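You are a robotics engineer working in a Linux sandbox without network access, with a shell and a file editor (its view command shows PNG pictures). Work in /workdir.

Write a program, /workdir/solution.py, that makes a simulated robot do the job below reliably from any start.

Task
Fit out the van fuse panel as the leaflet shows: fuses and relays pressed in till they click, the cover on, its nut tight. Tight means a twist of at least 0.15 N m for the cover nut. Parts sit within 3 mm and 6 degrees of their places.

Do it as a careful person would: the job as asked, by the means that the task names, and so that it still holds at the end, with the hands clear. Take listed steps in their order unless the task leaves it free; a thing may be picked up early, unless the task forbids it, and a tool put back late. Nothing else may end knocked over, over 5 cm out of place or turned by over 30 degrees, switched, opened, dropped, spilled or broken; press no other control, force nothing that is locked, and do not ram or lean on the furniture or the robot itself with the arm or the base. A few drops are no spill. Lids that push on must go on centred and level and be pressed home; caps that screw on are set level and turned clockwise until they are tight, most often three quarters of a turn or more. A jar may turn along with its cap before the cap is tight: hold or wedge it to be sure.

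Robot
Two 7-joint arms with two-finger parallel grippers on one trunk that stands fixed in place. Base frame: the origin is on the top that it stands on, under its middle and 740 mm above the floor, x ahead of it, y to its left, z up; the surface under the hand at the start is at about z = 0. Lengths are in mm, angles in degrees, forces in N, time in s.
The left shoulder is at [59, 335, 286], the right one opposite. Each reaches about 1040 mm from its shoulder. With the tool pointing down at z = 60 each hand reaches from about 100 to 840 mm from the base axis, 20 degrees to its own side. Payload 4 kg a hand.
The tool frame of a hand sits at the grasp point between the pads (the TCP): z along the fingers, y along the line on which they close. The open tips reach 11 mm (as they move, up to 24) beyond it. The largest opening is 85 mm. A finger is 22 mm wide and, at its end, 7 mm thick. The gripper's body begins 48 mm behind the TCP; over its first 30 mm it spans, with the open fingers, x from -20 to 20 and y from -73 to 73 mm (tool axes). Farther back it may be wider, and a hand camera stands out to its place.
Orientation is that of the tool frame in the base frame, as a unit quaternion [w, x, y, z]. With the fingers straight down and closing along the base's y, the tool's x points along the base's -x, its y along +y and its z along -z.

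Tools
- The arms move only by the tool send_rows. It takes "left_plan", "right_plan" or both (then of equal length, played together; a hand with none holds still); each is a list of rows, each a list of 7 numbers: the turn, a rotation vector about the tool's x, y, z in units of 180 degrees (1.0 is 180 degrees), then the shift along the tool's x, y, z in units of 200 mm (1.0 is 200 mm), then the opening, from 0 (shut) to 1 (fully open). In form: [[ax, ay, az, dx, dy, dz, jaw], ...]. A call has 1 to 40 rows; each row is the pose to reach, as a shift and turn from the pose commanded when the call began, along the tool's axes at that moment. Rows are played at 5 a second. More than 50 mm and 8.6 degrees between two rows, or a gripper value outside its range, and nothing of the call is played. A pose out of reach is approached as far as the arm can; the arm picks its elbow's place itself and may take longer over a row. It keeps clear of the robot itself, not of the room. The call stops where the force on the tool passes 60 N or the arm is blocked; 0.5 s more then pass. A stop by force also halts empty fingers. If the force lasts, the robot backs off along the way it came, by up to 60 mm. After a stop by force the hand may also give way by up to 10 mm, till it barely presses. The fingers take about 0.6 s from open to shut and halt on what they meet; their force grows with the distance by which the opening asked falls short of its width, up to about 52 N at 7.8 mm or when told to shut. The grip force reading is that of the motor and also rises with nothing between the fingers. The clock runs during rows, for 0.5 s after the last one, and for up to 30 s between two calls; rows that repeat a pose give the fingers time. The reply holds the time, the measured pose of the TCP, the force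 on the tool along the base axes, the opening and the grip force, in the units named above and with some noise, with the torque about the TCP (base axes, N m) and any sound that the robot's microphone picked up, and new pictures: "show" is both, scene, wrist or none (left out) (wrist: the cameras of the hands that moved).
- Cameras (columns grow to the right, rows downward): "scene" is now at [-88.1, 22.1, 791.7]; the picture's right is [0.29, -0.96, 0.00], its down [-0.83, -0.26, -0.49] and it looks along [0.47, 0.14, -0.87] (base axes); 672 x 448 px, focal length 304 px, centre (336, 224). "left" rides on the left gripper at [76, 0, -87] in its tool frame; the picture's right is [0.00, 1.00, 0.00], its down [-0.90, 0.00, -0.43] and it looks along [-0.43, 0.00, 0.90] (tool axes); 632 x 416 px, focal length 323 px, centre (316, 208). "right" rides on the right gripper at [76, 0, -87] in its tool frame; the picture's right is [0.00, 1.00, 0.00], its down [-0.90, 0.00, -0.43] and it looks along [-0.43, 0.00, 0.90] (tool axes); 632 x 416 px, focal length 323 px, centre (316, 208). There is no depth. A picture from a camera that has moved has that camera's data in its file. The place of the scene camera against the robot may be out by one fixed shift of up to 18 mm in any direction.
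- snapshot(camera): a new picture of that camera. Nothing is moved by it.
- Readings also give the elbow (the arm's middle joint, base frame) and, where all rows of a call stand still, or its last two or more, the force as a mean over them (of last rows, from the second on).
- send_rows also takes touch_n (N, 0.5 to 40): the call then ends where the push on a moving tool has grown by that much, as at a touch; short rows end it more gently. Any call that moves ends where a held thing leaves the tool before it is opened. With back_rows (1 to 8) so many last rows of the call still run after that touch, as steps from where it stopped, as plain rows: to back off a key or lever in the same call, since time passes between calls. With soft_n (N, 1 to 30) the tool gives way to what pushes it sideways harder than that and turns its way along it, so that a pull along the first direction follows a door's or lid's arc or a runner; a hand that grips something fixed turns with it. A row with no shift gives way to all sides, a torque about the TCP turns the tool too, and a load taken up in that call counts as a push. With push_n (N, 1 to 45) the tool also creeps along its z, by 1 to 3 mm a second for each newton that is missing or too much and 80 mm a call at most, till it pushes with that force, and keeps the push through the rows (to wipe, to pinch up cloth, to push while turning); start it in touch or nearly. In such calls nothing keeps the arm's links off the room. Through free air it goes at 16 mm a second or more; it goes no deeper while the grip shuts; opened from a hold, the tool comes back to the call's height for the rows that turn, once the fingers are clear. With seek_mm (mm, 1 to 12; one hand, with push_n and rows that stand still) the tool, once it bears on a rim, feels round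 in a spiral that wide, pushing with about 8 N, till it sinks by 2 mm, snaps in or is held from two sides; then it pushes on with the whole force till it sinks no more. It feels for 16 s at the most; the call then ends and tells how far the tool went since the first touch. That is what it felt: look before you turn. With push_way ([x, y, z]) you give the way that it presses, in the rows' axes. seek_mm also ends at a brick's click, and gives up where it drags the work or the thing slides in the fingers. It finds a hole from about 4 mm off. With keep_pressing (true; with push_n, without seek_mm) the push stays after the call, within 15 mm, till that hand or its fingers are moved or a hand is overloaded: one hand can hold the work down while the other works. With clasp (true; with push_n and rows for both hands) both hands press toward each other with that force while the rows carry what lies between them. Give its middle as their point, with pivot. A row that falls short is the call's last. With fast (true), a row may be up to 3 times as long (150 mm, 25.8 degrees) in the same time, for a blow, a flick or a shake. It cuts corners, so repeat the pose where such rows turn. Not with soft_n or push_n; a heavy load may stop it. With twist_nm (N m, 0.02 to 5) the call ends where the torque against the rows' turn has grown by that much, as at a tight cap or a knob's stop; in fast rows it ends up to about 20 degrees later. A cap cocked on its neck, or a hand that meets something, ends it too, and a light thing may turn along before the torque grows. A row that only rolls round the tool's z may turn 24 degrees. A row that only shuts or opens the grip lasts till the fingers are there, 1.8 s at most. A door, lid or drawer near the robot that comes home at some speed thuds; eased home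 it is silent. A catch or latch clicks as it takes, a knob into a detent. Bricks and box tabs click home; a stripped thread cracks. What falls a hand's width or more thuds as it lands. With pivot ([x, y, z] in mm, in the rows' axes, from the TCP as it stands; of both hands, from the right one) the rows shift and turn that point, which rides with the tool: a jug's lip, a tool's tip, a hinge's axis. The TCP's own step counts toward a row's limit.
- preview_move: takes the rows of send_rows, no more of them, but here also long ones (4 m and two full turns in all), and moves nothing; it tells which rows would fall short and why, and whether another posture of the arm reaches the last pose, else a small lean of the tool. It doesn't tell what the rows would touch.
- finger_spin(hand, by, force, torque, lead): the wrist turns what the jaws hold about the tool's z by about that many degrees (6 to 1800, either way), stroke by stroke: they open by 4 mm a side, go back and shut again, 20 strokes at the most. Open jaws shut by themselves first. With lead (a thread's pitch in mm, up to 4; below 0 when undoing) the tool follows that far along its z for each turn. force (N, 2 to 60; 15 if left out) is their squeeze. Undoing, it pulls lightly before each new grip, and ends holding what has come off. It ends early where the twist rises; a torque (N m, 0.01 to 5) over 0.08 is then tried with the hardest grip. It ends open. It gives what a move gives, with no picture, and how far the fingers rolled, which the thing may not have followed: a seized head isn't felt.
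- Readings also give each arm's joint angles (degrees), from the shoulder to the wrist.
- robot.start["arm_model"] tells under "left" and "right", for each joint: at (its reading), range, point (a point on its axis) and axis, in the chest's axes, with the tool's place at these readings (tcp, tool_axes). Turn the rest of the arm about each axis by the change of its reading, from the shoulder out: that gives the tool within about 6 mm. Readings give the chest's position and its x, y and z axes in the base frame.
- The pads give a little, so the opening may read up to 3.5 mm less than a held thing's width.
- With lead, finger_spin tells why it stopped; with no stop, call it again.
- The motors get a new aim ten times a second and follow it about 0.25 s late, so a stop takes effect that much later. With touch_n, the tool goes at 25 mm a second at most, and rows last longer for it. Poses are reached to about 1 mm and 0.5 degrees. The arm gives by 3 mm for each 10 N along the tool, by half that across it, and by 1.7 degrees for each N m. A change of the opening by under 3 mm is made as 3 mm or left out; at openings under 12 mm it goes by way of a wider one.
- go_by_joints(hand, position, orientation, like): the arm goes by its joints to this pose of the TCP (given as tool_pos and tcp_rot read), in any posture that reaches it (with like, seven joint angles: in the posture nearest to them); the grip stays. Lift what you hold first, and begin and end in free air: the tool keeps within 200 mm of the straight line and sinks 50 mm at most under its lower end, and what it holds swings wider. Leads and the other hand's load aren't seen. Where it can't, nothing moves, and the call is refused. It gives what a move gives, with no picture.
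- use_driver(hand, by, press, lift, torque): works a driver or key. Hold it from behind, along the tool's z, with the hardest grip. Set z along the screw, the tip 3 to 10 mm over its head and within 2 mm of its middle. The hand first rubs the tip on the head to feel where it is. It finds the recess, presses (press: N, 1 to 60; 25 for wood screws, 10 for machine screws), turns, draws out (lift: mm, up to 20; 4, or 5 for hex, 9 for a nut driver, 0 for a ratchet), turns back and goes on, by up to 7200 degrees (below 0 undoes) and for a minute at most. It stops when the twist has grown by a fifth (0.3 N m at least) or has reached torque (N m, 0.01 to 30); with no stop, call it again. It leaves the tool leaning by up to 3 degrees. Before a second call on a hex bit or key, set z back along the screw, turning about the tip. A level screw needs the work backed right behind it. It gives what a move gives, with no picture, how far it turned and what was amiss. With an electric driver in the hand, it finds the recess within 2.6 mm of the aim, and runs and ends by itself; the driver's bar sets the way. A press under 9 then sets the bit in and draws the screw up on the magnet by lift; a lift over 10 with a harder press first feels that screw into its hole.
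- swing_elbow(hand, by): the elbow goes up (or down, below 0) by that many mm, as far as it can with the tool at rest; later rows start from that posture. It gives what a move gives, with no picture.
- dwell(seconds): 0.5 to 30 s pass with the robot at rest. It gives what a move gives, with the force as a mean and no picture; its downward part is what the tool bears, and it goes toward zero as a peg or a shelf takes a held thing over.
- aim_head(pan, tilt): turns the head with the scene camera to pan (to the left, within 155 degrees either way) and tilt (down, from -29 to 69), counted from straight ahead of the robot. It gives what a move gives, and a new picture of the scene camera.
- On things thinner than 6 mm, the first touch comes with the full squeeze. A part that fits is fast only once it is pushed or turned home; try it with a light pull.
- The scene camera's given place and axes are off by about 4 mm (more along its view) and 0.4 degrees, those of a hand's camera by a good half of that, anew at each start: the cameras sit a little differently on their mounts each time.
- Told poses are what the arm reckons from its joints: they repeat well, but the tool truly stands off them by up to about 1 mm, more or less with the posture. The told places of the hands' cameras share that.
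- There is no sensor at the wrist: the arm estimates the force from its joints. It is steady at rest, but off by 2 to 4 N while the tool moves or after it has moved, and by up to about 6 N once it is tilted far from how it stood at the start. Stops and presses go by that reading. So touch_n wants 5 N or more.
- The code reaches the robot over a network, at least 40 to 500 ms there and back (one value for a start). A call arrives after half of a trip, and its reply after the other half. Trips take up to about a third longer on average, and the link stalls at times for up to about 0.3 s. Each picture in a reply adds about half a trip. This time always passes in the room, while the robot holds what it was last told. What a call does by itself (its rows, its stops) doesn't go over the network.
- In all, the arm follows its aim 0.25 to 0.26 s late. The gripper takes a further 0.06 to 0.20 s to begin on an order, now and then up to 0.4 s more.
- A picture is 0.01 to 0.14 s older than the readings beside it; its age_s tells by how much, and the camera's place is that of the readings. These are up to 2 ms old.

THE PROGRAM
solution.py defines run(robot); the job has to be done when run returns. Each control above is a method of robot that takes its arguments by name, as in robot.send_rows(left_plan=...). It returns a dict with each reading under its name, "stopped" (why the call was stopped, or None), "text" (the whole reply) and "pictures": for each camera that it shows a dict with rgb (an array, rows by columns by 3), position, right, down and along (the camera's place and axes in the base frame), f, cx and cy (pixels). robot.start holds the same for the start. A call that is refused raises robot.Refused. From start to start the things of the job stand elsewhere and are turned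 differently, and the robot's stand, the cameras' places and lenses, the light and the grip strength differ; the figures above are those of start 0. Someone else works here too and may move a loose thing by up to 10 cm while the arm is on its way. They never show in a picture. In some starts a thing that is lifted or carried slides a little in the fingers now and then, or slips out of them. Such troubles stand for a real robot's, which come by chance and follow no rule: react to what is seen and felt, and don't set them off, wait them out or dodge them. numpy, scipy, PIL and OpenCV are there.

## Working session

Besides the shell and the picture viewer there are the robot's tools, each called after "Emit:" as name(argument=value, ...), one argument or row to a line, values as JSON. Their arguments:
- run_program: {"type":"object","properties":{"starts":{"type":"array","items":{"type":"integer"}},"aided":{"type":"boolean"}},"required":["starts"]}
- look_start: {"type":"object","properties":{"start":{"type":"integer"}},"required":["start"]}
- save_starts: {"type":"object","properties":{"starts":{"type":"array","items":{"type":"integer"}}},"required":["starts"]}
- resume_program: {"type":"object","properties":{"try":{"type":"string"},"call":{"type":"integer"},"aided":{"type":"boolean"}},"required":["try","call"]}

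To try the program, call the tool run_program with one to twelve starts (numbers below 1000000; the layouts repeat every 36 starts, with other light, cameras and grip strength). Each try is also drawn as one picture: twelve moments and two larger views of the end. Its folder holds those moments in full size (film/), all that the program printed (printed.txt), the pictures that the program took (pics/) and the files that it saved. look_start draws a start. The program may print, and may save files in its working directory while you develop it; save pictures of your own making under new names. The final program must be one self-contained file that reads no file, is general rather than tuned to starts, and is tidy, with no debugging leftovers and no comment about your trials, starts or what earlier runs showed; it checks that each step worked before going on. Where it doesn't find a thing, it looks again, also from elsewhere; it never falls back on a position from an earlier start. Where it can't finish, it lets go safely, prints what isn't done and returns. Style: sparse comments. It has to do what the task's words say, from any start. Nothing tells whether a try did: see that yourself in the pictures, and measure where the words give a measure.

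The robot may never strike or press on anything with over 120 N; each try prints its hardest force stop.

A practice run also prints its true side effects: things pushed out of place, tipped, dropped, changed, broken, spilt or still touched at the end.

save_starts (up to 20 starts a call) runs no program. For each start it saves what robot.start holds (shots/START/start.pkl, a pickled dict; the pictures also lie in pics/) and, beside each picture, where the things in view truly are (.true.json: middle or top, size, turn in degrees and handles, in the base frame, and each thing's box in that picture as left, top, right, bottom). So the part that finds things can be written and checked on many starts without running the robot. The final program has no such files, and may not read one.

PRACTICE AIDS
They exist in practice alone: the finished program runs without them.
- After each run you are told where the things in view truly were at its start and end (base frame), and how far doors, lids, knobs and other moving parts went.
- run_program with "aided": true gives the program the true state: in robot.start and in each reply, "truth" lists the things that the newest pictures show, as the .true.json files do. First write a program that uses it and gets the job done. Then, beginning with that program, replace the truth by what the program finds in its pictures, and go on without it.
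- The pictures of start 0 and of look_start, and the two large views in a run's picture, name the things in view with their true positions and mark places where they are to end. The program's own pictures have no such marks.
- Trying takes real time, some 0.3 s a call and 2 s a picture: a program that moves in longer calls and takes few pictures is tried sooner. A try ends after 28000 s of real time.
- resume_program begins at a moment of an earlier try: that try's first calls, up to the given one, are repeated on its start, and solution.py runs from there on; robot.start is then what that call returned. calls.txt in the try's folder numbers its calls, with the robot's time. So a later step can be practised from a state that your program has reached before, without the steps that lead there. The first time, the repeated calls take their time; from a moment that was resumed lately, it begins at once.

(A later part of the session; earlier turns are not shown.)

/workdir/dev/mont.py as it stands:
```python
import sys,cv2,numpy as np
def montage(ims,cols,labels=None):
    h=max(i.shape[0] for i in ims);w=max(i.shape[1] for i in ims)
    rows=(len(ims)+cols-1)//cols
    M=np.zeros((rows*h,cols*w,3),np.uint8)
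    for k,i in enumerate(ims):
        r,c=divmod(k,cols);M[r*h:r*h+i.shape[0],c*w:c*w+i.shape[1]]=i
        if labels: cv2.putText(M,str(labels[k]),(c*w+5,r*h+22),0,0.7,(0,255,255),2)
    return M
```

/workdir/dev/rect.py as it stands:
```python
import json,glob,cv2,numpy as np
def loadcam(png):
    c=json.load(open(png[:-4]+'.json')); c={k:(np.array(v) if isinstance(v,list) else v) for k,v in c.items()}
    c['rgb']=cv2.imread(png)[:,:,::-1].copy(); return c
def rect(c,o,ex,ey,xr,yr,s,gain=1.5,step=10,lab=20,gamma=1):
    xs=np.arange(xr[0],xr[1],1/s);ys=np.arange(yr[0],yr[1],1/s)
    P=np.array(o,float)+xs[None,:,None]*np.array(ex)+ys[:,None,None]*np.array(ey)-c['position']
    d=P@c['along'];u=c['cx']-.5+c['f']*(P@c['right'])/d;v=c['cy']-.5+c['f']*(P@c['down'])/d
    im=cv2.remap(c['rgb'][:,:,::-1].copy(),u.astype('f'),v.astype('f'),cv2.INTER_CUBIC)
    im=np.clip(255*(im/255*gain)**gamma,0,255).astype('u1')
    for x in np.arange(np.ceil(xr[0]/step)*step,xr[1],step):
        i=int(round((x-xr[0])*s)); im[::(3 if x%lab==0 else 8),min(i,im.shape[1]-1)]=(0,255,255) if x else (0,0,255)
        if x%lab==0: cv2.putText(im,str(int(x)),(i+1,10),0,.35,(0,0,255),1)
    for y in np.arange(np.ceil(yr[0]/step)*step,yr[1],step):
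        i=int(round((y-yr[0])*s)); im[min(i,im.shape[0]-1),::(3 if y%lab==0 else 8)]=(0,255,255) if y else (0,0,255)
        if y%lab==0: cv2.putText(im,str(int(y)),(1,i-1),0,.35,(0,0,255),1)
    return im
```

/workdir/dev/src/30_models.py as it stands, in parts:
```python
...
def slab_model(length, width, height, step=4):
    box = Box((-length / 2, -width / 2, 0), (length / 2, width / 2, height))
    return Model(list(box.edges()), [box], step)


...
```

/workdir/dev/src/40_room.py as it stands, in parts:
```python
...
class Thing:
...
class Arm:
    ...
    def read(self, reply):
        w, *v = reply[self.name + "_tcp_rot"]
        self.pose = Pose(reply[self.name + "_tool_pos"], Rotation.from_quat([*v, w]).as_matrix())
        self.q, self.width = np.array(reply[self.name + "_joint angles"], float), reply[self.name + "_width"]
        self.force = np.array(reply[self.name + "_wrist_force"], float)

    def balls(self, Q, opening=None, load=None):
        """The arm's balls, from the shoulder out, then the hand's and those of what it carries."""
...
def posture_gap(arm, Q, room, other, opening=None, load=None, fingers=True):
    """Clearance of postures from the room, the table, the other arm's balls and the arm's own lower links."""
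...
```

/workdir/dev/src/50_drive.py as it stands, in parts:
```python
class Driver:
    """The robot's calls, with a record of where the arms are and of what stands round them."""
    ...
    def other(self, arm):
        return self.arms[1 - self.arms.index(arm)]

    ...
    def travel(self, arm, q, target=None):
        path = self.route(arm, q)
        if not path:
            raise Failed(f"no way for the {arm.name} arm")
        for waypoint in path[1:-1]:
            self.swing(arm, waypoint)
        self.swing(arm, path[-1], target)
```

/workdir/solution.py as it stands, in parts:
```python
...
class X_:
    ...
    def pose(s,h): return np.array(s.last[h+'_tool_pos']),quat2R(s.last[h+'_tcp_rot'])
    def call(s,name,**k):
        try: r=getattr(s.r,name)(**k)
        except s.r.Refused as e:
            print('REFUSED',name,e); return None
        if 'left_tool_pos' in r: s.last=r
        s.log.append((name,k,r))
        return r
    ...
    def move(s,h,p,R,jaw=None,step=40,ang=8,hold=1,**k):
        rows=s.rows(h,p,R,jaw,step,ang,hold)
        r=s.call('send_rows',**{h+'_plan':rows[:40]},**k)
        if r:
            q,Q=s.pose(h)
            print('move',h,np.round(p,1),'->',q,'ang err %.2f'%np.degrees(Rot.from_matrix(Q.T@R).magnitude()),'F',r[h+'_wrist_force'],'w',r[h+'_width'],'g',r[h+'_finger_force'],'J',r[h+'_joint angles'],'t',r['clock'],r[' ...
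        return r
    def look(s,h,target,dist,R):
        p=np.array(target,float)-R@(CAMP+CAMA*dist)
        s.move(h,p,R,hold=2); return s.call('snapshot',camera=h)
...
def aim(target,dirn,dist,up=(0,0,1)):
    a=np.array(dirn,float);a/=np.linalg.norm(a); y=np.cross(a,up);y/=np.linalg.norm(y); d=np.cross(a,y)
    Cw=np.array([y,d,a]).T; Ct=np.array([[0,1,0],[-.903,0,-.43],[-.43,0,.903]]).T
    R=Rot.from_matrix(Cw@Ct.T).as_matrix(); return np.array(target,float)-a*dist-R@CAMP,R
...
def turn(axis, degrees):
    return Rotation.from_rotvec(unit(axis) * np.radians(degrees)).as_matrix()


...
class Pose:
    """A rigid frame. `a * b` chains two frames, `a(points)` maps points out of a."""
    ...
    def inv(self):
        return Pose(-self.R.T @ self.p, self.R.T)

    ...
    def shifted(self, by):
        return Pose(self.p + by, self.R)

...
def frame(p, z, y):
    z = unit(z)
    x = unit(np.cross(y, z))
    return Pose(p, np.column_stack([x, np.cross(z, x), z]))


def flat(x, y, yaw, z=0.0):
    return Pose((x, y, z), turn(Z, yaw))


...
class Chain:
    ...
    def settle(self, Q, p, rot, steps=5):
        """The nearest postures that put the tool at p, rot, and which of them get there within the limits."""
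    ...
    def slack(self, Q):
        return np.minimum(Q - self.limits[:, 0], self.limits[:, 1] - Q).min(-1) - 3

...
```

```bash
cd /workdir; cat dev/src/30_models.py dev/src/40_room.py dev/src/50_drive.py dev/dl.py
```

```text
class Model:
    """What is known of a kind of thing: its look, the room it takes, and its body."""

    def __init__(self, edges, solids, step, room=None):
        self.shape, self.room = Shape(edges, solids, step), room or solids
        self.coarse = Shape(edges, solids, 2.5 * step)
        self.body = solids[0] if solids else self.room[0]
        self.corners = np.vstack([box.corners() for box in self.room])


def plug_model(thick, wide, tall, pin_rows, pin_span, pin_length):
    """A fuse or relay: z runs from the pins to the head, from the body's foot; x is across the pins' flat side."""
    body = Box((-thick / 2, -wide / 2, 0), (thick / 2, wide / 2, tall))
    pins = [Box((x - 0.4, s * pin_span[0], -pin_length), (x + 0.4, s * pin_span[1], 0))
            for x in pin_rows for s in (-1, 1)]
    edges = list(body.edges()) + [e for pin in pins for e in pin.edges() if norm(e[1] - e[0]) > 2 and e[0][2] < 0]
    model = Model(edges, [body] + pins, 1.5)
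    model.pin_length = pin_length
    return model


# The panel's frame: on the table under the stud, x away from the terminals, y away from the label.
BOARD_TOP, LEDGE, POCKET_FLOOR, BLOCK_TOP, STUD_TOP = 12.0, 26.0, 30.0, 34.0, 78.0
FUSE_SLOTS, RELAY_SLOTS = (-72, -48, -24, 24, 48, 72), (-112, 112)


def panel_model():
    board, skirt = Box((-190, -70, 0), (170, 60, BOARD_TOP)), Box((-141.8, -29.7, BOARD_TOP), (141.8, 29.7, LEDGE))
    stud = Box((-3, -3, BLOCK_TOP), (3, 3, STUD_TOP))
    edges = rectangle(-136.4, 136.4, -24.5, 24.5, BLOCK_TOP) + list(skirt.edges())
    edges += rectangle(-189.8, 169.8, -69.8, 59.8, BOARD_TOP - 0.6) + rectangle(-135.2, 135.2, -62.2, -33.9, BOARD_TOP)
    for x in FUSE_SLOTS:
        edges += rectangle(x - 5.1, x + 5.1, -15, 15, BLOCK_TOP)
    for x in RELAY_SLOTS:
        edges += rectangle(x - 14.65, x + 14.65, -14.65, 14.65, BLOCK_TOP)
        for slit in (x - 8, x + 8):
            edges += rectangle(slit - 1.3, slit + 1.3, -11.2, 11.2, POCKET_FLOOR)
    rims = [Box((-136.4, s * 15, LEDGE), (136.4, s * 24.5, BLOCK_TOP)) for s in (-1, 1)]
    terminals = Box((-178, -25, BOARD_TOP), (-142, 25, 32))
    solids = [Box((-136.4, -24.5, LEDGE), (136.4, 24.5, POCKET_FLOOR)), skirt, stud, terminals] + rims
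    return Model(edges, solids, 3, [board, skirt, Box((-136.5, -24.5, 0), (136.5, 24.5, BLOCK_TOP)), stud, terminals])


def slab_model(length, width, height, step=4):
    box = Box((-length / 2, -width / 2, 0), (length / 2, width / 2, height))
    return Model(list(box.edges()), [box], step)


def nut_model():
    foot = [(a, b, -Z, side) for a, b, _, side in circle(12.2, 0)]
    hole = [(a, b, Z, Z) for a, b, _, _ in circle(3.3, 14, 10)]
    slices = [Box((-a, -b, 0), (a, b, 14)) for a, b in ((12.2, 4), (10.6, 8), (8, 10.6), (4, 12.2))]
    model = Model(circle(12.1, 14) + foot + hole, [], 1.5, slices)
    model.body = Box((-12.2, -12.2, 0), (12.2, 12.2, 14))
    return model


def cover_model():
    hole = [(a, b, Z, Z) for a, b, _, _ in circle(3.6, 36, 16)]
    return Model(rectangle(-140, 140, -28, 28, 36) + hole * 3, [], 4, [Box((-140, -28, 0), (140, 28, 36))])


PANEL, NUT, COVER = panel_model(), nut_model(), cover_model()
FUSE = plug_model(8.9, 29.1, 21.3, (0,), (4.45, 12.5), 12.7)
RELAY = plug_model(28, 28, 25, (-8, 8), (3.9, 10.3), 11)
FUSE_HOLDER, RELAY_HOLDER = slab_model(250, 50, 16), slab_model(110, 50, 16)

# The leaflet is a tent: x along its ridge, its front toward -y.
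LEAFLET_HALF, LEAFLET_FOOT, LEAFLET_TOP = 210, 96, 265

# The hand, in its tool frame.
MOUNT = Pose((75.65, 0, -86.9), np.column_stack([Y, turn(Y, -25.45) @ -X, turn(Y, -25.45) @ Z]))
FULL_OPEN = 85.2


def tip_reach(opening):
    return -32.6 + np.sqrt(57.15 ** 2 - (opening / 2 - 5.8) ** 2)


def hand_boxes(opening):
    half, tip = opening / 2, tip_reach(opening)
    boxes = []
    for s in (-1, 1):
        boxes += [Box((-11, s * half, tip - 37.5), (11, s * (half + 7.5), tip)),
                  Box((-11, s * half, tip - 37.5), (11, s * (half + 13.5), tip - 5.5)),
                  Box((-19.5, s * half, tip - 54), (19.5, s * (half + 19), tip - 37)),
                  Box((-14, s * half, tip - 56), (14, s * (half + 33), tip - 41)),
                  Box((-19.5, s * half / 3, tip - 72), (19.5, s * min(half + 45, 75), tip - 54))]
    return boxes + [Box((-20, -64 - half / 4, -92), (20, 64 + half / 4, -48)), Box((-57, -19, -132), (-30, 19, -80)),
                    Box((-39, -39, -150), (39, 39, -86))]


def hand_balls(opening):
    half, tip = opening / 2, tip_reach(opening)
    balls = [(0, 0, -72, 38), (0, 0, -110, 44), (0, 0, -150, 43), (0, 0, -195, 42), (0, 0, -240, 42),
             (-42, 0, -105, 33), (80, 0, -97, 23), (52, 0, -113, 14), (52, 0, -157, 22)]
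    for s in (-1, 1):
        balls += [(0, s * (half + 5), tip - 8, 13), (0, s * (half + 7), tip - 26, 15), (0, s * (half + 16), tip - 49, 22),
                  (0, s * (44 + half / 4), -68, 26), (52, s * 30, -157, 22)]
    return np.array(balls, float)


def pads_shape(opening):
    half, tip, edges = opening / 2, tip_reach(opening), []
    for s in (-1, 1):
        lines = [((-11, 0, -23), (-11, 0, -5)), ((-6, 0, 0), (6, 0, 0)), ((11, 1.3, -35), (11, 1.3, -5)),
                 ((11, 6.5, -35), (11, 6.5, -5)), ((11, 2, -36), (11, 6, -36)), ((10, 2, -1), (10, 5.5, -1))]
        edges += [(*((np.array(end) + (0, half, tip)) * (1, s, 1) for end in line), unit(X - Z), unit(Z - X))
                  for line in lines]
    return Shape(edges, [], 1)


# Joint, share of the way to the next joint, and radius of the balls that fill an arm.
ARM_BALLS = [(0, 0.2, 50), (0, 0.6, 52), (1, 0, 64), (1, 0.3, 54), (1, 0.6, 48), (2, 0, 48), (2, 0.35, 48),
             (2, 0.7, 54), (3, 0, 63), (3, 0.3, 52), (3, 0.55, 44), (3, 0.8, 42), (4, 0, 42), (4, 0.5, 46), (5, 0, 52)]


class Failed(Exception):
    """A step didn't work out; it may be tried again."""


class Thing:
    def __init__(self, name, model, pose):
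        self.name, self.model, self.pose = name, model, pose

    @property
    def middle(self):
        return self.pose(self.model.body.middle)

    def blocks(self):
        return [(self.pose * Pose(box.middle), box.half, 0) for box in self.model.room]


def rod(a, b, radius):
    a, b = np.array(a, float), np.array(b, float)
    return frame((a + b) / 2, b - a, Y), np.array([0, 0, norm(b - a) / 2]), radius


TRUNK = [rod((0, 0, 0), (0, 0, 35), 48), rod((-3, 0, 100), (-160, 0, 755), 24), rod((-150, 0, 790), (-105, 0, 795), 70),
         (Pose((-33, 0, 88)), np.array([105, 28, 13]), 1)]


class Room:
    """Rounded boxes that the arms must keep off, and the table."""

    def __init__(self, blocks):
        self.p, self.R = np.array([b[0].p for b in blocks]), np.array([b[0].R for b in blocks])
        self.half, self.round = np.array([b[1] for b in blocks], float), np.array([b[2] for b in blocks], float)
        self.extent = np.einsum("bij,bj->bi", np.abs(self.R), self.half) + self.round[:, None]

    def gap(self, points, horizon=100):
        """Distance from each point to the nearest box, up to the horizon."""
        spots = points.reshape(-1, 3)
        gap = np.full(len(spots), float(horizon))
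        x, y, z = np.ascontiguousarray(spots.T)
        for p, R, half, radius, extent in zip(self.p, self.R, self.half, self.round, self.extent + horizon):
            near = np.flatnonzero((z < p[2] + extent[2]) & (np.abs(x - p[0]) < extent[0]) & (np.abs(y - p[1]) < extent[1]))
            if len(near):
                out = np.abs((spots[near] - p) @ R) - half
                gap[near] = np.minimum(gap[near], norm(np.maximum(out, 0)) + np.minimum(out.max(1), 0) - radius)
        return gap.reshape(points.shape[:-1])


def ball_gap(a, b):
    """Least distance between two sets of balls (x, y, z, radius), for each set along the leading axes."""
    square = (a[..., :3] ** 2).sum(-1)[..., None] + (b[..., :3] ** 2).sum(-1)[..., None, :] \
        - 2 * a[..., :3] @ np.swapaxes(b[..., :3], -1, -2)
    return (np.sqrt(np.maximum(square, 0)) - a[..., None, 3] - b[..., None, :, 3]).min((-1, -2))


class Arm:
    def __init__(self, start, name):
        self.name, self.chain, self.lens = name, Chain(start, name), Lens()
        points = self.chain.points
        self.ball_links = [k for k, _, _ in ARM_BALLS]
        self.ball_homes = np.array([(*(points[k] + s * (points[k + 1] - points[k])), r) for k, s, r in ARM_BALLS])
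        self.foot = rod(points[0] * (1, 1, 0), points[0], 53)
        self.held = None
        self.read(start)
        self.aim, self.jaw = self.pose, min(self.width, FULL_OPEN)

    def read(self, reply):
        w, *v = reply[self.name + "_tcp_rot"]
        self.pose = Pose(reply[self.name + "_tool_pos"], Rotation.from_quat([*v, w]).as_matrix())
        self.q, self.width = np.array(reply[self.name + "_joint angles"], float), reply[self.name + "_width"]
        self.force = np.array(reply[self.name + "_wrist_force"], float)

    def balls(self, Q, opening=None, load=None):
        """The arm's balls, from the shoulder out, then the hand's and those of what it carries."""
        R, t = self.chain.links(np.atleast_2d(Q))
        hand = hand_balls(self.width if opening is None else opening)
        if load is not None:
            hand = np.vstack([hand, load])
        homes = np.vstack([self.ball_homes[:, :3], self.chain.home(hand[:, :3])])
        links = self.ball_links + [6] * len(hand)
        centres = np.einsum("nkij,kj->nki", R[:, links], homes) + t[:, links]
        radii = np.broadcast_to(np.r_[self.ball_homes[:, 3], hand[:, 3]][:, None], (*centres.shape[:2], 1))
        return np.concatenate([centres, radii], 2)

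    def load(self):
        if self.held is None:
            return None
        thing, grip = self.held
        body = thing.model.body
        radius = 4 + norm(np.sort(body.half)[:2] if thing.model is COVER else body.half)
        spots = body.middle + X * np.linspace(-112, 112, 9)[:, None] if thing.model is COVER else [body.middle * 0.5]
        return np.array([(*grip(spot), radius) for spot in spots])


ARM_END = len(ARM_BALLS)
WRIST_END = ARM_END + 9


def posture_gap(arm, Q, room, other, opening=None, load=None, fingers=True):
    """Clearance of postures from the room, the table, the other arm's balls and the arm's own lower links."""
    balls = arm.balls(Q, opening, load)
    if not fingers:
        balls = balls[:, :WRIST_END]
    moving = balls[:, 3:]
    gap = (np.minimum(room.gap(moving[..., :3]), moving[..., 2]) - moving[..., 3]).min(1)
    gap = np.minimum(gap, ball_gap(balls[:, ARM_END - 1:], balls[:, :6]))
    return np.minimum(gap, ball_gap(balls[:, 2:], other)) if other is not None else gap


def find_path(chain, start, goal, gap, margin, rng, tries=250):
    """Joint waypoints from start to goal along which gap(Q) keeps the margin, or what it has at the ends."""
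    ends = np.array([start, goal])
    end_gaps = gap(ends)

    def free(a, b):
        Q = np.linspace(a, b, int(np.abs(a - b)[:4].sum() / 2 + np.abs(a - b)[4:].sum() / 6) + 2)
        eased = end_gaps - 1 + 0.5 * np.abs(Q[:, None] - ends).max(2)
        return Q, gap(Q) >= np.minimum(margin, eased.min(1))

    def grow(tree, parents, target):
        nearest = int(norm((np.array(tree) - target) * (1, 1, 1, 1, 0.5, 0.5, 0.2)).argmin())
        Q, good = free(tree[nearest], target)
        count = len(Q) if good.all() else int(good.argmin()) - 2
        if count < 3 and not good.all():
            return None
        tree.append(Q[count - 1])
        parents.append(nearest)
        return good.all()

    def branch(tree, parents):
        index, nodes = len(tree) - 1, []
        while index is not None:
            nodes.append(tree[index])
            index = parents[index]
        return nodes

    if free(start, goal)[1].all():
        return [start, goal]
    sides, path = [([start], [None]), ([goal], [None])], None
    for k in range(tries):
        one, other = sides[k % 2], sides[1 - k % 2]
        target = start + rng.random() * (goal - start) + rng.normal(size=7) * (12 + 70 * k / tries)
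        target = np.clip(target, chain.limits[:, 0] + 5, chain.limits[:, 1] - 5)
        if grow(*one, target) is not None and grow(*other, one[0][-1]):
            path = branch(*sides[0])[::-1] + branch(*sides[1])[1:]
            break
    for _ in range(40 if path else 0):
        (i, s), (j, t) = [divmod(v, 1) for v in np.sort(rng.random(2)) * (len(path) - 1)]
        i, j = int(i), int(j)
        a, b = path[i] + s * (path[i + 1] - path[i]), path[j] + t * (path[j + 1] - path[j])
        if j > i and free(a, b)[1].all():
            path = path[:i + 1] + [a, b] + path[j + 1:]
    kept = [0]
    while path and kept[-1] < len(path) - 1:
        i = kept[-1]
        kept.append(next((j for j in range(len(path) - 1, i + 1, -1) if free(path[i], path[j])[1].all()), i + 1))
    return path and [path[i] for i in kept]


class Driver:
    """The robot's calls, with a record of where the arms are and of what stands round them."""

    def __init__(self, robot):
        self.robot, self.rng = robot, np.random.default_rng(0)
        self.arms = [Arm(robot.start, name) for name in HANDS]
        self.head = Lens()
        self.things, self.walls, self.panel = [], [], None
        self.heard = ""

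    def other(self, arm):
        return self.arms[1 - self.arms.index(arm)]

    def room(self, without=()):
        held = [arm.held[0] for arm in self.arms if arm.held]
        blocks = [b for thing in self.things if thing not in without and thing not in held for b in thing.blocks()]
        return Room(TRUNK + [arm.foot for arm in self.arms] + self.walls + blocks)

    def call(self, control, **arguments):
        try:
            reply = getattr(self.robot, control)(**arguments)
        except self.robot.Refused as refusal:
            raise Failed(f"{control} was refused: {refusal}") from None
        if "left_tool_pos" in reply:
            for arm in self.arms:
                arm.read(reply)
        self.heard = reply["text"]
        return reply

    def view(self, picture, arm=None):
        if arm is None:
            return View(picture, self.head)
        view = View(picture, arm.lens)
        view.tool = Pose(arm.pose.p, view.told.R @ MOUNT.R.T)
        view.told = view.tool * MOUNT
        view.screens = [(view.tool, hand_boxes(arm.width)[:10], 1)]
        return view

    def look(self, arm):
        return self.view(self.call("snapshot", camera=arm.name)["pictures"][arm.name], arm)

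    def move(self, arm, *poses, jaw=None, step=25, hold=1, **options):
        """Go straight through the poses; the jaw takes its new opening from the first row on."""
        if jaw is not None:
            arm.jaw = float(np.clip(jaw, 0, FULL_OPEN))
        origin, last, way = arm.aim, arm.aim, []
        for pose in poses or [arm.aim]:
            far, angle = last.apart(pose)
            change = np.r_[pose.p - last.p, Pose(R=pose.R @ last.R.T).rotvec]
            count = int(max(1, np.ceil(far / step), np.ceil(angle / 6)))
            way += [last.nudged(change * k / count) for k in range(1, count + 1)]
            last = pose
        local = [origin.inv * pose for pose in way + way[-1:] * hold]
        rows = [[*(pose.rotvec / np.pi).tolist(), *(pose.p / 200).tolist(), arm.jaw / FULL_OPEN] for pose in local]
        reply = self.call("send_rows", **{arm.name + "_plan": rows}, **options)
        far, angle = arm.pose.apart(last)
        loaded = norm(arm.force) > 8
        arm.aim = last
        if reply["stopped"] or (far > 2.5 or angle > 2) and not loaded:
            arm.aim = min(way, key=lambda pose: norm(pose.p - arm.pose.p))
            if reply["stopped"] is None or "row's line" not in reply["stopped"]:
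                arm.aim = arm.pose
            else:
                line = unit(last.p - origin.p)
                arm.aim = arm.aim.shifted(line * (line @ (arm.pose.p - arm.aim.p)))
        return reply

    def swing(self, arm, q, target=None):
        """Go by the joints to a posture, in legs short enough to keep near the straight line."""
        legs = [q]
        while legs:
            p = arm.chain.tools(np.linspace(arm.q, legs[-1], 15))[0]
            line = p[-1] - p[0]
            stray = norm(p - p[0] - np.clip((p - p[0]) @ line / max(line @ line, 1), 0, 1)[:, None] * line).max()
            if stray > 120 or p[:, 2].min() < min(p[0, 2], p[-1, 2]) - 25:
                legs.append((arm.q + legs[-1]) / 2)
                continue
            leg = legs.pop()
            pose = target if target is not None and not legs else arm.chain.tool(leg)
            x, y, z, w = Rotation.from_matrix(pose.R).as_quat().tolist()
            reply = self.call("go_by_joints", hand=arm.name, position=pose.p.tolist(), orientation=[w, x, y, z],
                              like=leg.tolist())
            arm.aim = pose
            if reply["stopped"] or arm.pose.apart(pose)[0] > 5:
                arm.aim = arm.pose
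                raise Failed(f"the {arm.name} arm didn't get through: {reply['stopped']}")

    def route(self, arm, q, margin=20):
        room, load = self.room(), arm.load()
        other = self.other(arm)
        other = other.balls(other.q, load=other.load())[0]
        return find_path(arm.chain, arm.q, q, lambda Q: posture_gap(arm, Q, room, other, load=load), margin, self.rng)

    def travel(self, arm, q, target=None):
        path = self.route(arm, q)
        if not path:
            raise Failed(f"no way for the {arm.name} arm")
        for waypoint in path[1:-1]:
            self.swing(arm, waypoint)
        self.swing(arm, path[-1], target)
import glob,json,pickle,sys,os
sys.path.insert(0,'/workdir/dev')
from mont import montage
from rect import loadcam,rect
for _f in sorted(glob.glob('/workdir/dev/src/*.py')): exec(compile(open(_f).read(),_f,'exec'))
np.set_printoptions(precision=2,suppress=True,linewidth=200)
def draw(view,items,s=2,gain=1.5,crop=None,col=(0,0,255)):
    im=cv2.resize(np.clip(view.rgb[:,:,::-1]*gain,0,255).astype('u1'),None,fx=s,fy=s,interpolation=cv2.INTER_CUBIC)
    al=[]
    for shape,pose in items:
        seen,_=shape.visible(pose.inv(view.pose.p)); P=pose(shape.points[seen]);P=P[~view.hidden(P)]
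        uv=(view.project(P)+.5)*s-.5; al.append(uv)
        for u,v in uv:
            if 0<=u<im.shape[1]-1 and 0<=v<im.shape[0]-1: im[int(round(v)),int(round(u))]=col; im[int(round(v))+0,int(round(u))+(s>2)]=col
    if crop:
        c=np.vstack(al).mean(0).astype(int) if len(np.vstack(al)) else (0,0)
        im=cv2.getRectSubPix(im,(crop,crop),(float(c[0]),float(c[1])))
    return im
```

```bash
cd /workdir; ls shots/3 shots/3/pics; cat shots/3/pics/000_scene.png.true.json 2>/dev/null || cat shots/3/pics/*scene*true.json; cat dev/xlib.py; cat dev/x6.py; cat dev/show.py dev/mont.py
```

```text
shots/3:
pics
start.pkl

shots/3/pics:
000_left.json
000_left.png
000_left.true.json
000_right.json
000_right.png
000_right.true.json
000_scene.json
000_scene.png
000_scene.true.json
{"time_s": 0.0, "things": [{"name": "fuse cover", "centre": [336.0, -214.0, 18.0], "size": [280.0, 56.0, 36.0], "yaw": 110.0, "tilt": 0, "foot_top_z": [0.0, 36.0], "box": [348, 189, 451, 248]}, {"name": "green fuse", "centre": [293.0, 184.0, 5.0], "size": [9.0, 29.0, 34.0], "yaw": -173.0, "tilt": 90, "foot_top_z": [0.0, 9.0], "box": [244, 238, 256, 252]}, {"name": "yellow fuse", "centre": [69.0, -61.0, 5.0], "size": [9.0, 29.0, 34.0], "yaw": 3.0, "tilt": 90, "foot_top_z": [0.0, 9.0], "box": [347, 317, 360, 334]}, {"name": "orange fuse", "centre": [407.0, 178.0, 5.0], "size": [9.0, 29.0, 34.0], "yaw": 135.0, "tilt": 90, "foot_top_z": [0.0, 9.0], "box": [247, 200, 262, 214]}, {"name": "red fuse", "centre": [326.0, 27.0, 5.0], "size": [9.0, 29.0, 34.0], "yaw": 119.0, "tilt": 90, "foot_top_z": [0.0, 9.0], "box": [302, 222, 318, 236]}, {"name": "blue fuse", "centre": [392.0, 24.0, 5.0], "size": [9.0, 29.0, 34.0], "yaw": -134.0, "tilt": 90, "foot_top_z": [0.0, 9.0], "box": [302, 201, 318, 215]}, {"name":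 "plug-in relay", "centre": [221.0, -321.0, 14.0], "size": [28.0, 28.0, 36.0], "yaw": -167.0, "tilt": 90, "foot_top_z": [0.0, 28.0], "box": [440, 245, 457, 263]}, {"name": "cover nut", "centre": [227.0, 182.0, 7.0], "size": [25.0, 25.0, 14.0], "yaw": -46.0, "tilt": 0, "foot_top_z": [0.0, 14.0], "box": [244, 263, 255, 274]}, {"name": "leaflet", "centre": [581.0, -92.0, 133.0], "size": [420.0, 193.0, 265.0], "yaw": -97.0, "tilt": 0, "foot_top_z": [0.0, 265.0], "box": [262, 61, 435, 180]}, {"name": "brown fuse", "centre": [160.0, 300.0, 20.0], "size": [9.0, 29.0, 34.0], "yaw": -90.0, "tilt": 0, "foot_top_z": [3.0, 37.0], "box": [192, 289, 200, 304]}, {"name": "relay holder", "centre": [160.0, -310.0, 8.0], "size": [110.0, 50.0, 16.0], "yaw": -90.0, "tilt": 0, "foot_top_z": [0.0, 16.0], "box": [425, 266, 476, 291]}, {"name": "fuse holder", "centre": [160.0, 300.0, 8.0], "size": [250.0, 50.0, 16.0], "yaw": -90.0, "tilt": 0, "foot_top_z": [0.0, 16.0], "box": [146, 284, 253, 312]}]}import numpy as np, pickle, time
from scipy.spatial.transform import Rotation as Rot
def quat2R(q): return Rot.from_quat([q[1],q[2],q[3],q[0]]).as_matrix()
def R2quat(R):
    q=Rot.from_matrix(R).as_quat(); return [float(q[3]),float(q[0]),float(q[1]),float(q[2])]
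def rot(axis,deg):
    a=np.array(axis,float); return Rot.from_rotvec(a/np.linalg.norm(a)*np.radians(deg)).as_matrix()
DOWN=np.diag([-1.,1,-1])
def down(yaw=0,pitch=0): return rot([0,0,1],yaw)@DOWN@rot([0,1,0],pitch)
CAMP=np.array([76,0,-87.]); CAMA=np.array([-0.43,0,0.903])
class X:
    def __init__(s,robot):
        s.r=robot; s.last=robot.start; s.jaw={h:min(1,robot.start[h+'_width']/85) for h in('left','right')}; s.log=[]
    def pose(s,h): return np.array(s.last[h+'_tool_pos']),quat2R(s.last[h+'_tcp_rot'])
    def call(s,name,**k):
        try: r=getattr(s.r,name)(**k)
        except s.r.Refused as e:
            print('REFUSED',name,e); return None
        if 'left_tool_pos' in r: s.last=r
        s.log.append((name,k,r))
        return r
    def rows(s,h,p,R,jaw=None,step=40,ang=8,hold=0):
        p0,R0=s.pose(h); d=R0.T@(np.array(p,float)-p0); w=Rot.from_matrix(R0.T@R).as_rotvec(degrees=True)
        n=int(max(1,np.ceil(np.linalg.norm(d)/step),np.ceil(np.linalg.norm(w)/ang)))
        if jaw is not None: s.jaw[h]=jaw
        rows=[[*map(float,w*k/n/180),*map(float,d*k/n/200),s.jaw[h]] for k in range(1,n+1)]
        return rows+[rows[-1]]*hold
    def move(s,h,p,R,jaw=None,step=40,ang=8,hold=1,**k):
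        rows=s.rows(h,p,R,jaw,step,ang,hold)
        r=s.call('send_rows',**{h+'_plan':rows[:40]},**k)
        if r:
            q,Q=s.pose(h)
            print('move',h,np.round(p,1),'->',q,'ang err %.2f'%np.degrees(Rot.from_matrix(Q.T@R).magnitude()),'F',r[h+'_wrist_force'],'w',r[h+'_width'],'g',r[h+'_finger_force'],'J',r[h+'_joint angles'],'t',r['clock'],r['stopped'])
        return r
    def look(s,h,target,dist,R):
        p=np.array(target,float)-R@(CAMP+CAMA*dist)
        s.move(h,p,R,hold=2); return s.call('snapshot',camera=h)
    def save(s,name='log.pkl'): pickle.dump(s.log,open(name,'wb'))
class Kin:
    def __init__(s,start,h):
        m=start['arm_model'][h]; c=np.array(start['chest position']); A=np.array(start['chest axes']).T
        s.at=np.array(m['at']); s.lim=np.array(m['range']); s.pt=np.array(m['point'])@A.T+c; s.ax=np.array(m['axis'])@A.T
        s.ax/=np.linalg.norm(s.ax,axis=1)[:,None]
        s.tcp=A@m['tcp']+c; s.R=Rot.from_matrix(A@np.array(m['tool_axes']).T).as_matrix()
    def fk(s,q):
        R=np.eye(3);t=np.zeros(3);P=[];Z=[]
        for i in range(7):
            P.append(R@s.pt[i]+t);Z.append(R@s.ax[i])
            r=Rot.from_rotvec(s.ax[i]*np.radians(q[i]-s.at[i])).as_matrix()
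            t=R@(s.pt[i]-r@s.pt[i])+t;R=R@r
        return R@s.tcp+t,R@s.R,np.array(P),np.array(Z)
    def ik(s,p,R,q):
        q=np.array(q,float)
        for it in range(100):
            a,B,P,Z=s.fk(q); e=np.r_[p-a,200*Rot.from_matrix(R@B.T).as_rotvec()]
            if np.linalg.norm(e)<.05: return q
            J=np.vstack([np.cross(Z,a-P).T,200*Z.T])
            d=np.degrees(J.T@np.linalg.solve(J@J.T+100*np.eye(6),e)); d*=min(1,20/np.abs(d).max())
            q=np.clip(q+d,s.lim[:,0]+4,s.lim[:,1]-4)
    def best(s,p,R,rng=np.random.default_rng(0)):
        out=[]
        for k in range(25):
            q=s.ik(np.array(p,float),R,[rng.uniform(-90,90),30,0,100,rng.uniform(-100,100),rng.uniform(-60,60),rng.uniform(-150,150)])
            if q is not None: out.append((-s.fk(q)[2][3][2],list(q)))
        return np.array(min(out)[1]) if out else None
def gj(x,K,h,p,R,q=None):
    if q is None: q=K[h].best(p,R)
    if q is None: print('no ik'); return
    t=x.last['clock']; q0=np.array(x.last[h+'_joint angles'])
    r=x.call('go_by_joints',hand=h,position=[float(v) for v in p],orientation=R2quat(R),like=[float(v) for v in q])
    if r:
        a,B=x.pose(h)
        print('gj',h,np.round(p,1),a,'ang %.2f'%np.degrees(Rot.from_matrix(B.T@R).magnitude()),'dq',np.round(r[h+'_joint angles']-q,1),'maxmove %.0f'%np.abs(q-q0).max(),'dt %.1f'%(r['clock']-t),r['stopped'],'fkerr',np.round(K[h].fk(r[h+'_joint angles'])[0]-a,1))
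    return r
def aim(target,dirn,dist,up=(0,0,1)):
    a=np.array(dirn,float);a/=np.linalg.norm(a); y=np.cross(a,up);y/=np.linalg.norm(y); d=np.cross(a,y)
    Cw=np.array([y,d,a]).T; Ct=np.array([[0,1,0],[-.903,0,-.43],[-.43,0,.903]]).T
    R=Rot.from_matrix(Cw@Ct.T).as_matrix(); return np.array(target,float)-a*dist-R@CAMP,R
def run(robot):
    x=X_(robot); np.set_printoptions(precision=2,suppress=True,linewidth=200)
    x.move('right',[400,-450,350],down(0))
    x.move('left',[290,90,80],down(0),jaw=0,hold=3)
    def st(d,n=1,hold=1,w=(0,0,0),**k):
        p0,R0=x.pose('left')
        rows=[[*(np.array(w)*(i+1)/n/180),*(np.array(d)*(i+1)/n/200),0] for i in range(n)];rows+=[rows[-1]]*hold
        r=x.call('send_rows',left_plan=[[float(v) for v in a] for a in rows],**k);p,R=x.pose('left')
        print(d,w,'->',R0.T@(p-p0),np.degrees(Rot.from_matrix(R0.T@R).as_rotvec()),'pos',p,'F',r['left_wrist_force'],r.get('left_mean force'),r['stopped'],r['clock']);return r
    for i in range(3): st([0,0,0])
    for d in ([0,.3,0],[0,.3,0],[0,.3,0],[0,-.3,0],[0,-.3,0],[0,-.3,0],[0,1,0],[0,-1,0],[.5,0,0],[-.5,0,0],[0,0,.5],[0,0,-.5],[0,0,10],[0,0,0],[0,0,-10],[0,0,0]): st(d)
    st([0,0,0],w=(0,0,.5));st([0,0,0],w=(0,0,-.5))
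    st([0,0,45],3)
    r=st([0,0,20],20,touch_n=6);print(r['text'])
    st([0,0,0]);st([0,0,-2]);st([0,0,-2])
    st([0,0,8],8,push_n=10,hold=0);st([0,0,0],push_n=10,hold=5);st([0,0,0],push_n=20,hold=5);st([0,0,0],push_n=30,hold=5);st([0,0,0]);st([0,0,-10])
    x.move('left',[290,90,130],down(0));x.move('left',[195,35,130],down(0));x.move('left',[195,35,65],down(0))
    st([0,0,15],20,touch_n=6);st([0,0,0],push_n=10,hold=6);st([0,0,0],push_n=20,hold=6);st([0,0,-70],3)
    x.move('left',[195,-50,125],down(0));st([0,0,30],30,touch_n=6);st([0,0,0],push_n=10,hold=6);st([0,0,-30],3)
import sys,glob;sys.path.insert(0,'/workdir/dev')
from mont import *
# show.py run cols gain idx...
run=glob.glob(f'/workdir/runs/{sys.argv[1]}*')[0];cols=int(sys.argv[2]);gain=float(sys.argv[3])
f=sorted(glob.glob(run+'/pics/*.png'),key=lambda s:int(s.split('/')[-1].split('_')[0]))
idx=eval('np.r_['+sys.argv[4]+']') if len(sys.argv)>4 else range(3,len(f))
f=[f[i] for i in idx if i<len(f)]
ims=[cv2.convertScaleAbs(cv2.imread(x),alpha=gain) for x in f]
cv2.imwrite('/workdir/view/a.png',montage(ims,cols,[f"{i}:{x.split('/')[-1][:-4]}" for i,x in zip(idx,f)]))
import sys,cv2,numpy as np
def montage(ims,cols,labels=None):
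    h=max(i.shape[0] for i in ims);w=max(i.shape[1] for i in ims)
    rows=(len(ims)+cols-1)//cols
    M=np.zeros((rows*h,cols*w,3),np.uint8)
    for k,i in enumerate(ims):
        r,c=divmod(k,cols);M[r*h:r*h+i.shape[0],c*w:c*w+i.shape[1]]=i
        if labels: cv2.putText(M,str(labels[k]),(c*w+5,r*h+22),0,0.7,(0,255,255),2)
    return M
```

View /workdir/shots/3/pics/000_scene.png

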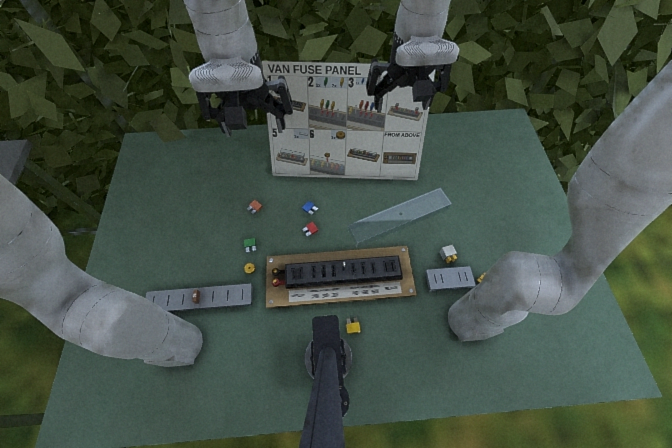

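```bash
cd /workdir; mkdir -p dev/exp; cat > dev/exp/common.py <<'EOF'

import pickle
np.set_printoptions(precision=2, suppress=True, linewidth=200)
def true_thing(t):
    n=t["name"]; c=np.array(t["centre"]); d=turn(Z,t["yaw"])@X
    if "holder" in n:
        m=FUSE_HOLDER if "fuse" in n else RELAY_HOLDER
        return Thing(n,m,flat(c[0],c[1],t["yaw"]))
    if n=="fuse cover": return Thing("cover",COVER,flat(c[0],c[1],t["yaw"],c[2]-18))
    if n=="cover nut": return Thing("nut",NUT,flat(c[0],c[1],0,c[2]-7))
    if n=="leaflet":
        m=slab_model(420,193,265); return Thing(n,m,flat(c[0],c[1],t["yaw"]))
    m=RELAY if "relay" in n else FUSE
    mid=(2*m.body.half[2]-m.pin_length)/2
    if t["tilt"]<45: return Thing(n,m,flat(c[0],c[1],t["yaw"],c[2]-mid))
    p=c+d*mid; p[2]=m.body.half[0]
    return Thing(n,m,frame(p,-d,np.cross(-d,Z)))
def postures(D,arm,poses,opening=None,near=None,without=(),fingers=True,other=True):
    Q,_=arm.chain.postures(poses[:1])
    if not len(Q): return None
    room=D.room(without); o=D.other(arm); ob=o.balls(o.q)[0] if other else None
    good=posture_gap(arm,Q,room,ob,opening,fingers=fingers)>12
    cur=Q; slack=arm.chain.slack(Q)
    for p in poses[1:]:
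        cur,ok=arm.chain.settle(cur,p.p,p.R); good&=ok&(posture_gap(arm,cur,room,ob,opening,fingers=False)>8); slack=np.minimum(slack,arm.chain.slack(cur))
    if not good.any(): return None
    cost=np.abs(Q-(arm.q if near is None else near)).max(1)+3*np.maximum(0,20-slack)+0.1*np.abs(Q-arm.q).sum(1)
    cost[~good]=1e9
    return Q[cost.argmin()],cost.min()
def rep(D,arm,tag,r=None):
    print(tag,arm.name,'pos',arm.pose.p,'off',arm.aim.inv(arm.pose.p),'F',arm.force,'w',arm.width, (r or {}).get(arm.name+'_finger_force'),'t',(r or {}).get('clock'),(r or {}).get('stopped'))
    if r: 
        extra=[l for l in r['text'].split('\n') if not any(l.startswith(k) for k in('left_','right_','clock','chest','head pan','picture'))]
        if extra: print('   ',' | '.join(extra)[:600])
EOF
cat > dev/exp/e1.py <<'EOF'
def run(robot):
    D=Driver(robot); L,R=D.arms
    T={t["name"]:t for t in robot.start["truth"]}
    D.things=[true_thing(t) for t in robot.start["truth"]]
    panel=Thing("panel",PANEL,flat(195,-50,-90)); D.things.append(panel)
    fuse=[t for t in D.things if t.name=="red fuse"][0]
    for a in D.arms: D.move(a,a.aim.shifted(Z*60)); 
    q=postures(D,R,[frame((330,-330,260),-Z,Y)]); D.travel(R,q[0])
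    gripA=frame((25-4.45,0,9),-X,Y)   # tool in the part frame
    if gripA.R[2,0]>0: gripA=gripA*Pose(R=turn(Z,180))
    G=fuse.pose*gripA; hover=G.shifted(Z*70)
    q,c=postures(D,L,[hover,G],45); print(q,c)
    D.travel(L,q,hover); r=D.move(L,jaw=42,hold=3); rep(D,L,'hover',r); D.look(L)
    r=D.move(L,G,step=15); rep(D,L,'down',r); D.look(L)
    r=D.move(L,jaw=0,hold=0); rep(D,L,'shut',r)
    r=D.move(L,hover,step=15); rep(D,L,'up',r); D.look(L)
    L.held=(fuse,gripA.inv)
    gripB=frame((0,0,21.3-10+24.2),-Z,X)
    best=None
    for H in [frame((330,-20,150),turn(X,a)@Z,-X) for a in (20,30,45)]:
        for gb in (gripB,gripB*Pose(R=turn(Z,180))):
            A=H*gripA; B=H*gb; Bp=B*Pose((0,0,-50))
            qa=postures(D,L,[A],other=False); qb=postures(D,R,[Bp,B],20,other=False)
            print(qa,qb)
            if qa and qb and (best is None or qa[1]+qb[1]<best[0]): best=(qa[1]+qb[1],qa[0],qb[0],A,B,Bp,gb)
    _,qa,qb,A,B,Bp,gb=best
    D.travel(L,qa,A); D.look(L)
    r=D.move(R,jaw=20,hold=3)
    D.travel(R,qb,Bp); D.look(R); D.look(L)
    r=D.move(R,B,step=10,hold=2); rep(D,R,'in',r); rep(D,L,'in',r); D.look(R); D.look(L)
    r=D.move(R,jaw=0,hold=0); rep(D,R,'shut',r); rep(D,L,'shut',r); D.look(R); D.look(L); D.call("snapshot",camera="scene")
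    r=D.move(L,jaw=42,hold=0); rep(D,R,'open',r); rep(D,L,'open',r); D.look(L)
    L.held=None; R.held=(fuse,gb.inv)
    r=D.move(L,L.aim*Pose((0,0,-40)),step=15); D.look(L); D.look(R)
    r=D.move(L,L.aim*Pose((0,0,-80)),step=25)
    q=postures(D,L,[frame((330,330,260),-Z,Y)]); D.travel(L,q[0])
    best=None
    for yaw in (0,180):
        S=panel.pose*flat(48,0,yaw,POCKET_FLOOR)*gb
        q=postures(D,R,[S.shifted(Z*60),S]); print(yaw,q)
        if q and (best is None or q[1]<best[0]): best=(q[1],q[0],S)
    _,q,S=best
    D.travel(R,q,S.shifted(Z*60)); D.look(R)
    r=D.move(R,S.shifted(Z*22),step=15,hold=2); rep(D,R,'above',r); D.look(R)
    print('S',S.p,S.R)
EOF
cat > dev/mk.sh <<'EOF'
#!/bin/bash
# mk.sh exp  -> solution.py = src + common + exp
cd /workdir; cat dev/src/[1-8]*.py dev/exp/common.py dev/exp/$1.py > solution.py
EOF
chmod +x dev/mk.sh; dev/mk.sh e1; python3 -c "import ast;ast.parse(open('/workdir/solution.py').read())"
```

```text
(no output)
```

Emit:
run_program(
  starts=[3],
  aided=true,
)

```text
start 3: the program ran to its end; ended at 45 s after 37 calls; force stops 0; side effects: fp fuse4 is still touched; picture: runs/010_start3/film.png
truly, at the start (base frame, mm): fuse cover middle [336.0, -214.0, 18.0], turned 110.0 degrees; green fuse middle [293.0, 184.0, 5.0], turned -173.0 degrees; yellow fuse middle [69.0, -61.0, 5.0], turned 3.0 degrees; orange fuse middle [407.0, 178.0, 5.0], turned 135.0 degrees; red fuse middle [326.0, 27.0, 5.0], turned 119.0 degrees; blue fuse middle [392.0, 24.0, 5.0], turned -134.0 degrees; plug-in relay middle [221.0, -321.0, 14.0], turned -167.0 degrees; cover nut middle [227.0, 182.0, 7.0], turned -46.0 degrees; leaflet middle [581.0, -92.0, 133.0], turned -97.0 degrees; brown fuse middle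 [160.0, 300.0, 20.0], turned -90.0 degrees; relay holder middle [160.0, -310.0, 8.0], turned -90.0 degrees; fuse holder middle [160.0, 300.0, 8.0], turned -90.0 degrees
truly, at the end (base frame, mm): fuse cover middle [336.0, -214.0, 18.0], turned 110.0 degrees; green fuse middle [293.0, 184.0, 5.0], turned -173.0 degrees; yellow fuse middle [69.0, -61.0, 5.0], turned 3.0 degrees; orange fuse middle [407.0, 178.0, 5.0], turned 135.0 degrees; red fuse middle [196.0, -98.0, 55.0], turned 90.0 degrees; blue fuse middle [392.0, 24.0, 5.0], turned -134.0 degrees; plug-in relay middle [144.0, -396.0, 14.0], turned 36.0 degrees; plug-in relay middle [221.0, -321.0, 14.0], turned -167.0 degrees; cover nut middle [227.0, 182.0, 7.0], turned -46.0 degrees; relay holder middle [160.0, -310.0, 8.0], turned -90.0 degrees; brown fuse middle [160.0, 300.0, 20.0], turned -90.0 degrees; fuse holder middle [160.0, 300.0, 8.0], turned -90.0 degrees; leaflet middle [581.0, -92.0, 133.0], turned -97.0 degrees
-94.1 , 114.69,  42.54,  54.84,  95.63]), np.float64(56.14696385697394))
(array([-37.8 ,  93.46, -85.73, 137.9 , 121.89,  22.13, 151.76]), np.float64(149.59064447597882)) (array([-88.87, -39.95, -83.17, 114.79, -60.07,  82.97,  23.8 ]), np.float64(137.26794462881165))
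(array([-32.53,  86.82, -93.66, 136.58, 108.03,  33.08, 153.34]), np.float64(128.9049082992197)) (array([-36.72,  43.55, -94.53, 122.41,  39.05,  40.65, 105.03]), np.float64(61.549750036482266))
(array([-32.53,  86.82, -93.66, 136.58, 108.03,  33.08, 153.34]), np.float64(128.9049082992197)) (array([-98.01, -28.12, -94.62, 122.51, -62.13,  73.52,  32.88]), np.float64(140.71732565326636))
(array([-25.46,  65.78, -90.91, 130.47,  87.58,  32.06, 156.45]), np.float64(84.79508494620497)) (array([ -42.75,   73.45, -108.61,  131.84,   67.57,   47.22,   86.92]), np.float64(93.5270212131359))
(array([-25.46,  65.78, -90.91, 130.47,  87.58,  32.06, 156.45]), np.float64(84.79508494620497)) (array([-33.95,  21.83, -50.42, 132.16, -53.41,  34.39,  32.59]), np.float64(166.69274742539554))
in right pos [329.4 -45.  175.3] off [ 0.6   0.21 -0.07] F [ 0.5 -0.4  2.2] w 19.6 0.0 t 28.6 None
    right joints allow a turn about the tool's z of: [360.0, -100.0]
in left pos [329.9 -11.2 171. ] off [ 0.37 -0.1  -0.52] F [-1.7  1.4 -0.7] w 28.7 55.5 t 28.6 None
    right joints allow a turn about the tool's z of: [360.0, -100.0]
shut right pos [329.4 -44.9 175.4] off [ 0.6   0.35 -0.07] F [0.2 1.5 3. ] w 8.8 55.8 t 30.2 None
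    right joints allow a turn about the tool's z of: [360.0, -100.0]
shut left pos [329.9 -11.4 170.9] off [ 0.3  -0.1  -0.31] F [-1.7  0.7 -0.8] w 28.7 55.8 t 30.2 None
    right joints allow a turn about the tool's z of: [360.0, -100.0]
open right pos [329.5 -45.  175.3] off [ 0.5   0.21 -0.07] F [0.4 1.  2.3] w 8.8 56.0 t 31.9 None
    left joints allow a turn about the tool's z of: [20.0, -360.0]
open left pos [329.8 -11.3 170.8] off [ 0.44 -0.2  -0.31] F [-1.8  1.3 -0.4] w 41.7 0.1 t 31.9 None
    left joints allow a turn about the tool's z of: [20.0, -360.0]
0 (array([ -81.08,  -19.34, -126.04,  132.18,  154.77,  -38.93,  153.62]), np.float64(183.88595865221686))
180 (array([  3.7 ,  46.68, -88.24, 131.78,  55.67,  61.72,  54.15]), np.float64(96.96704551741057))
above right pos [194.9 -98.2  87.2] off [ 0.1 -0.2  0.3] F [0.1 0.3 0.7] w 8.8 56.4 t 44.9 None
    right joints allow a turn about the tool's z of: [360.0, -150.0]
S [195.  -98.   65.5] [[-1. -0.  0.]
 [-0.  1.  0.]
 [ 0.  0. -1.]]
```

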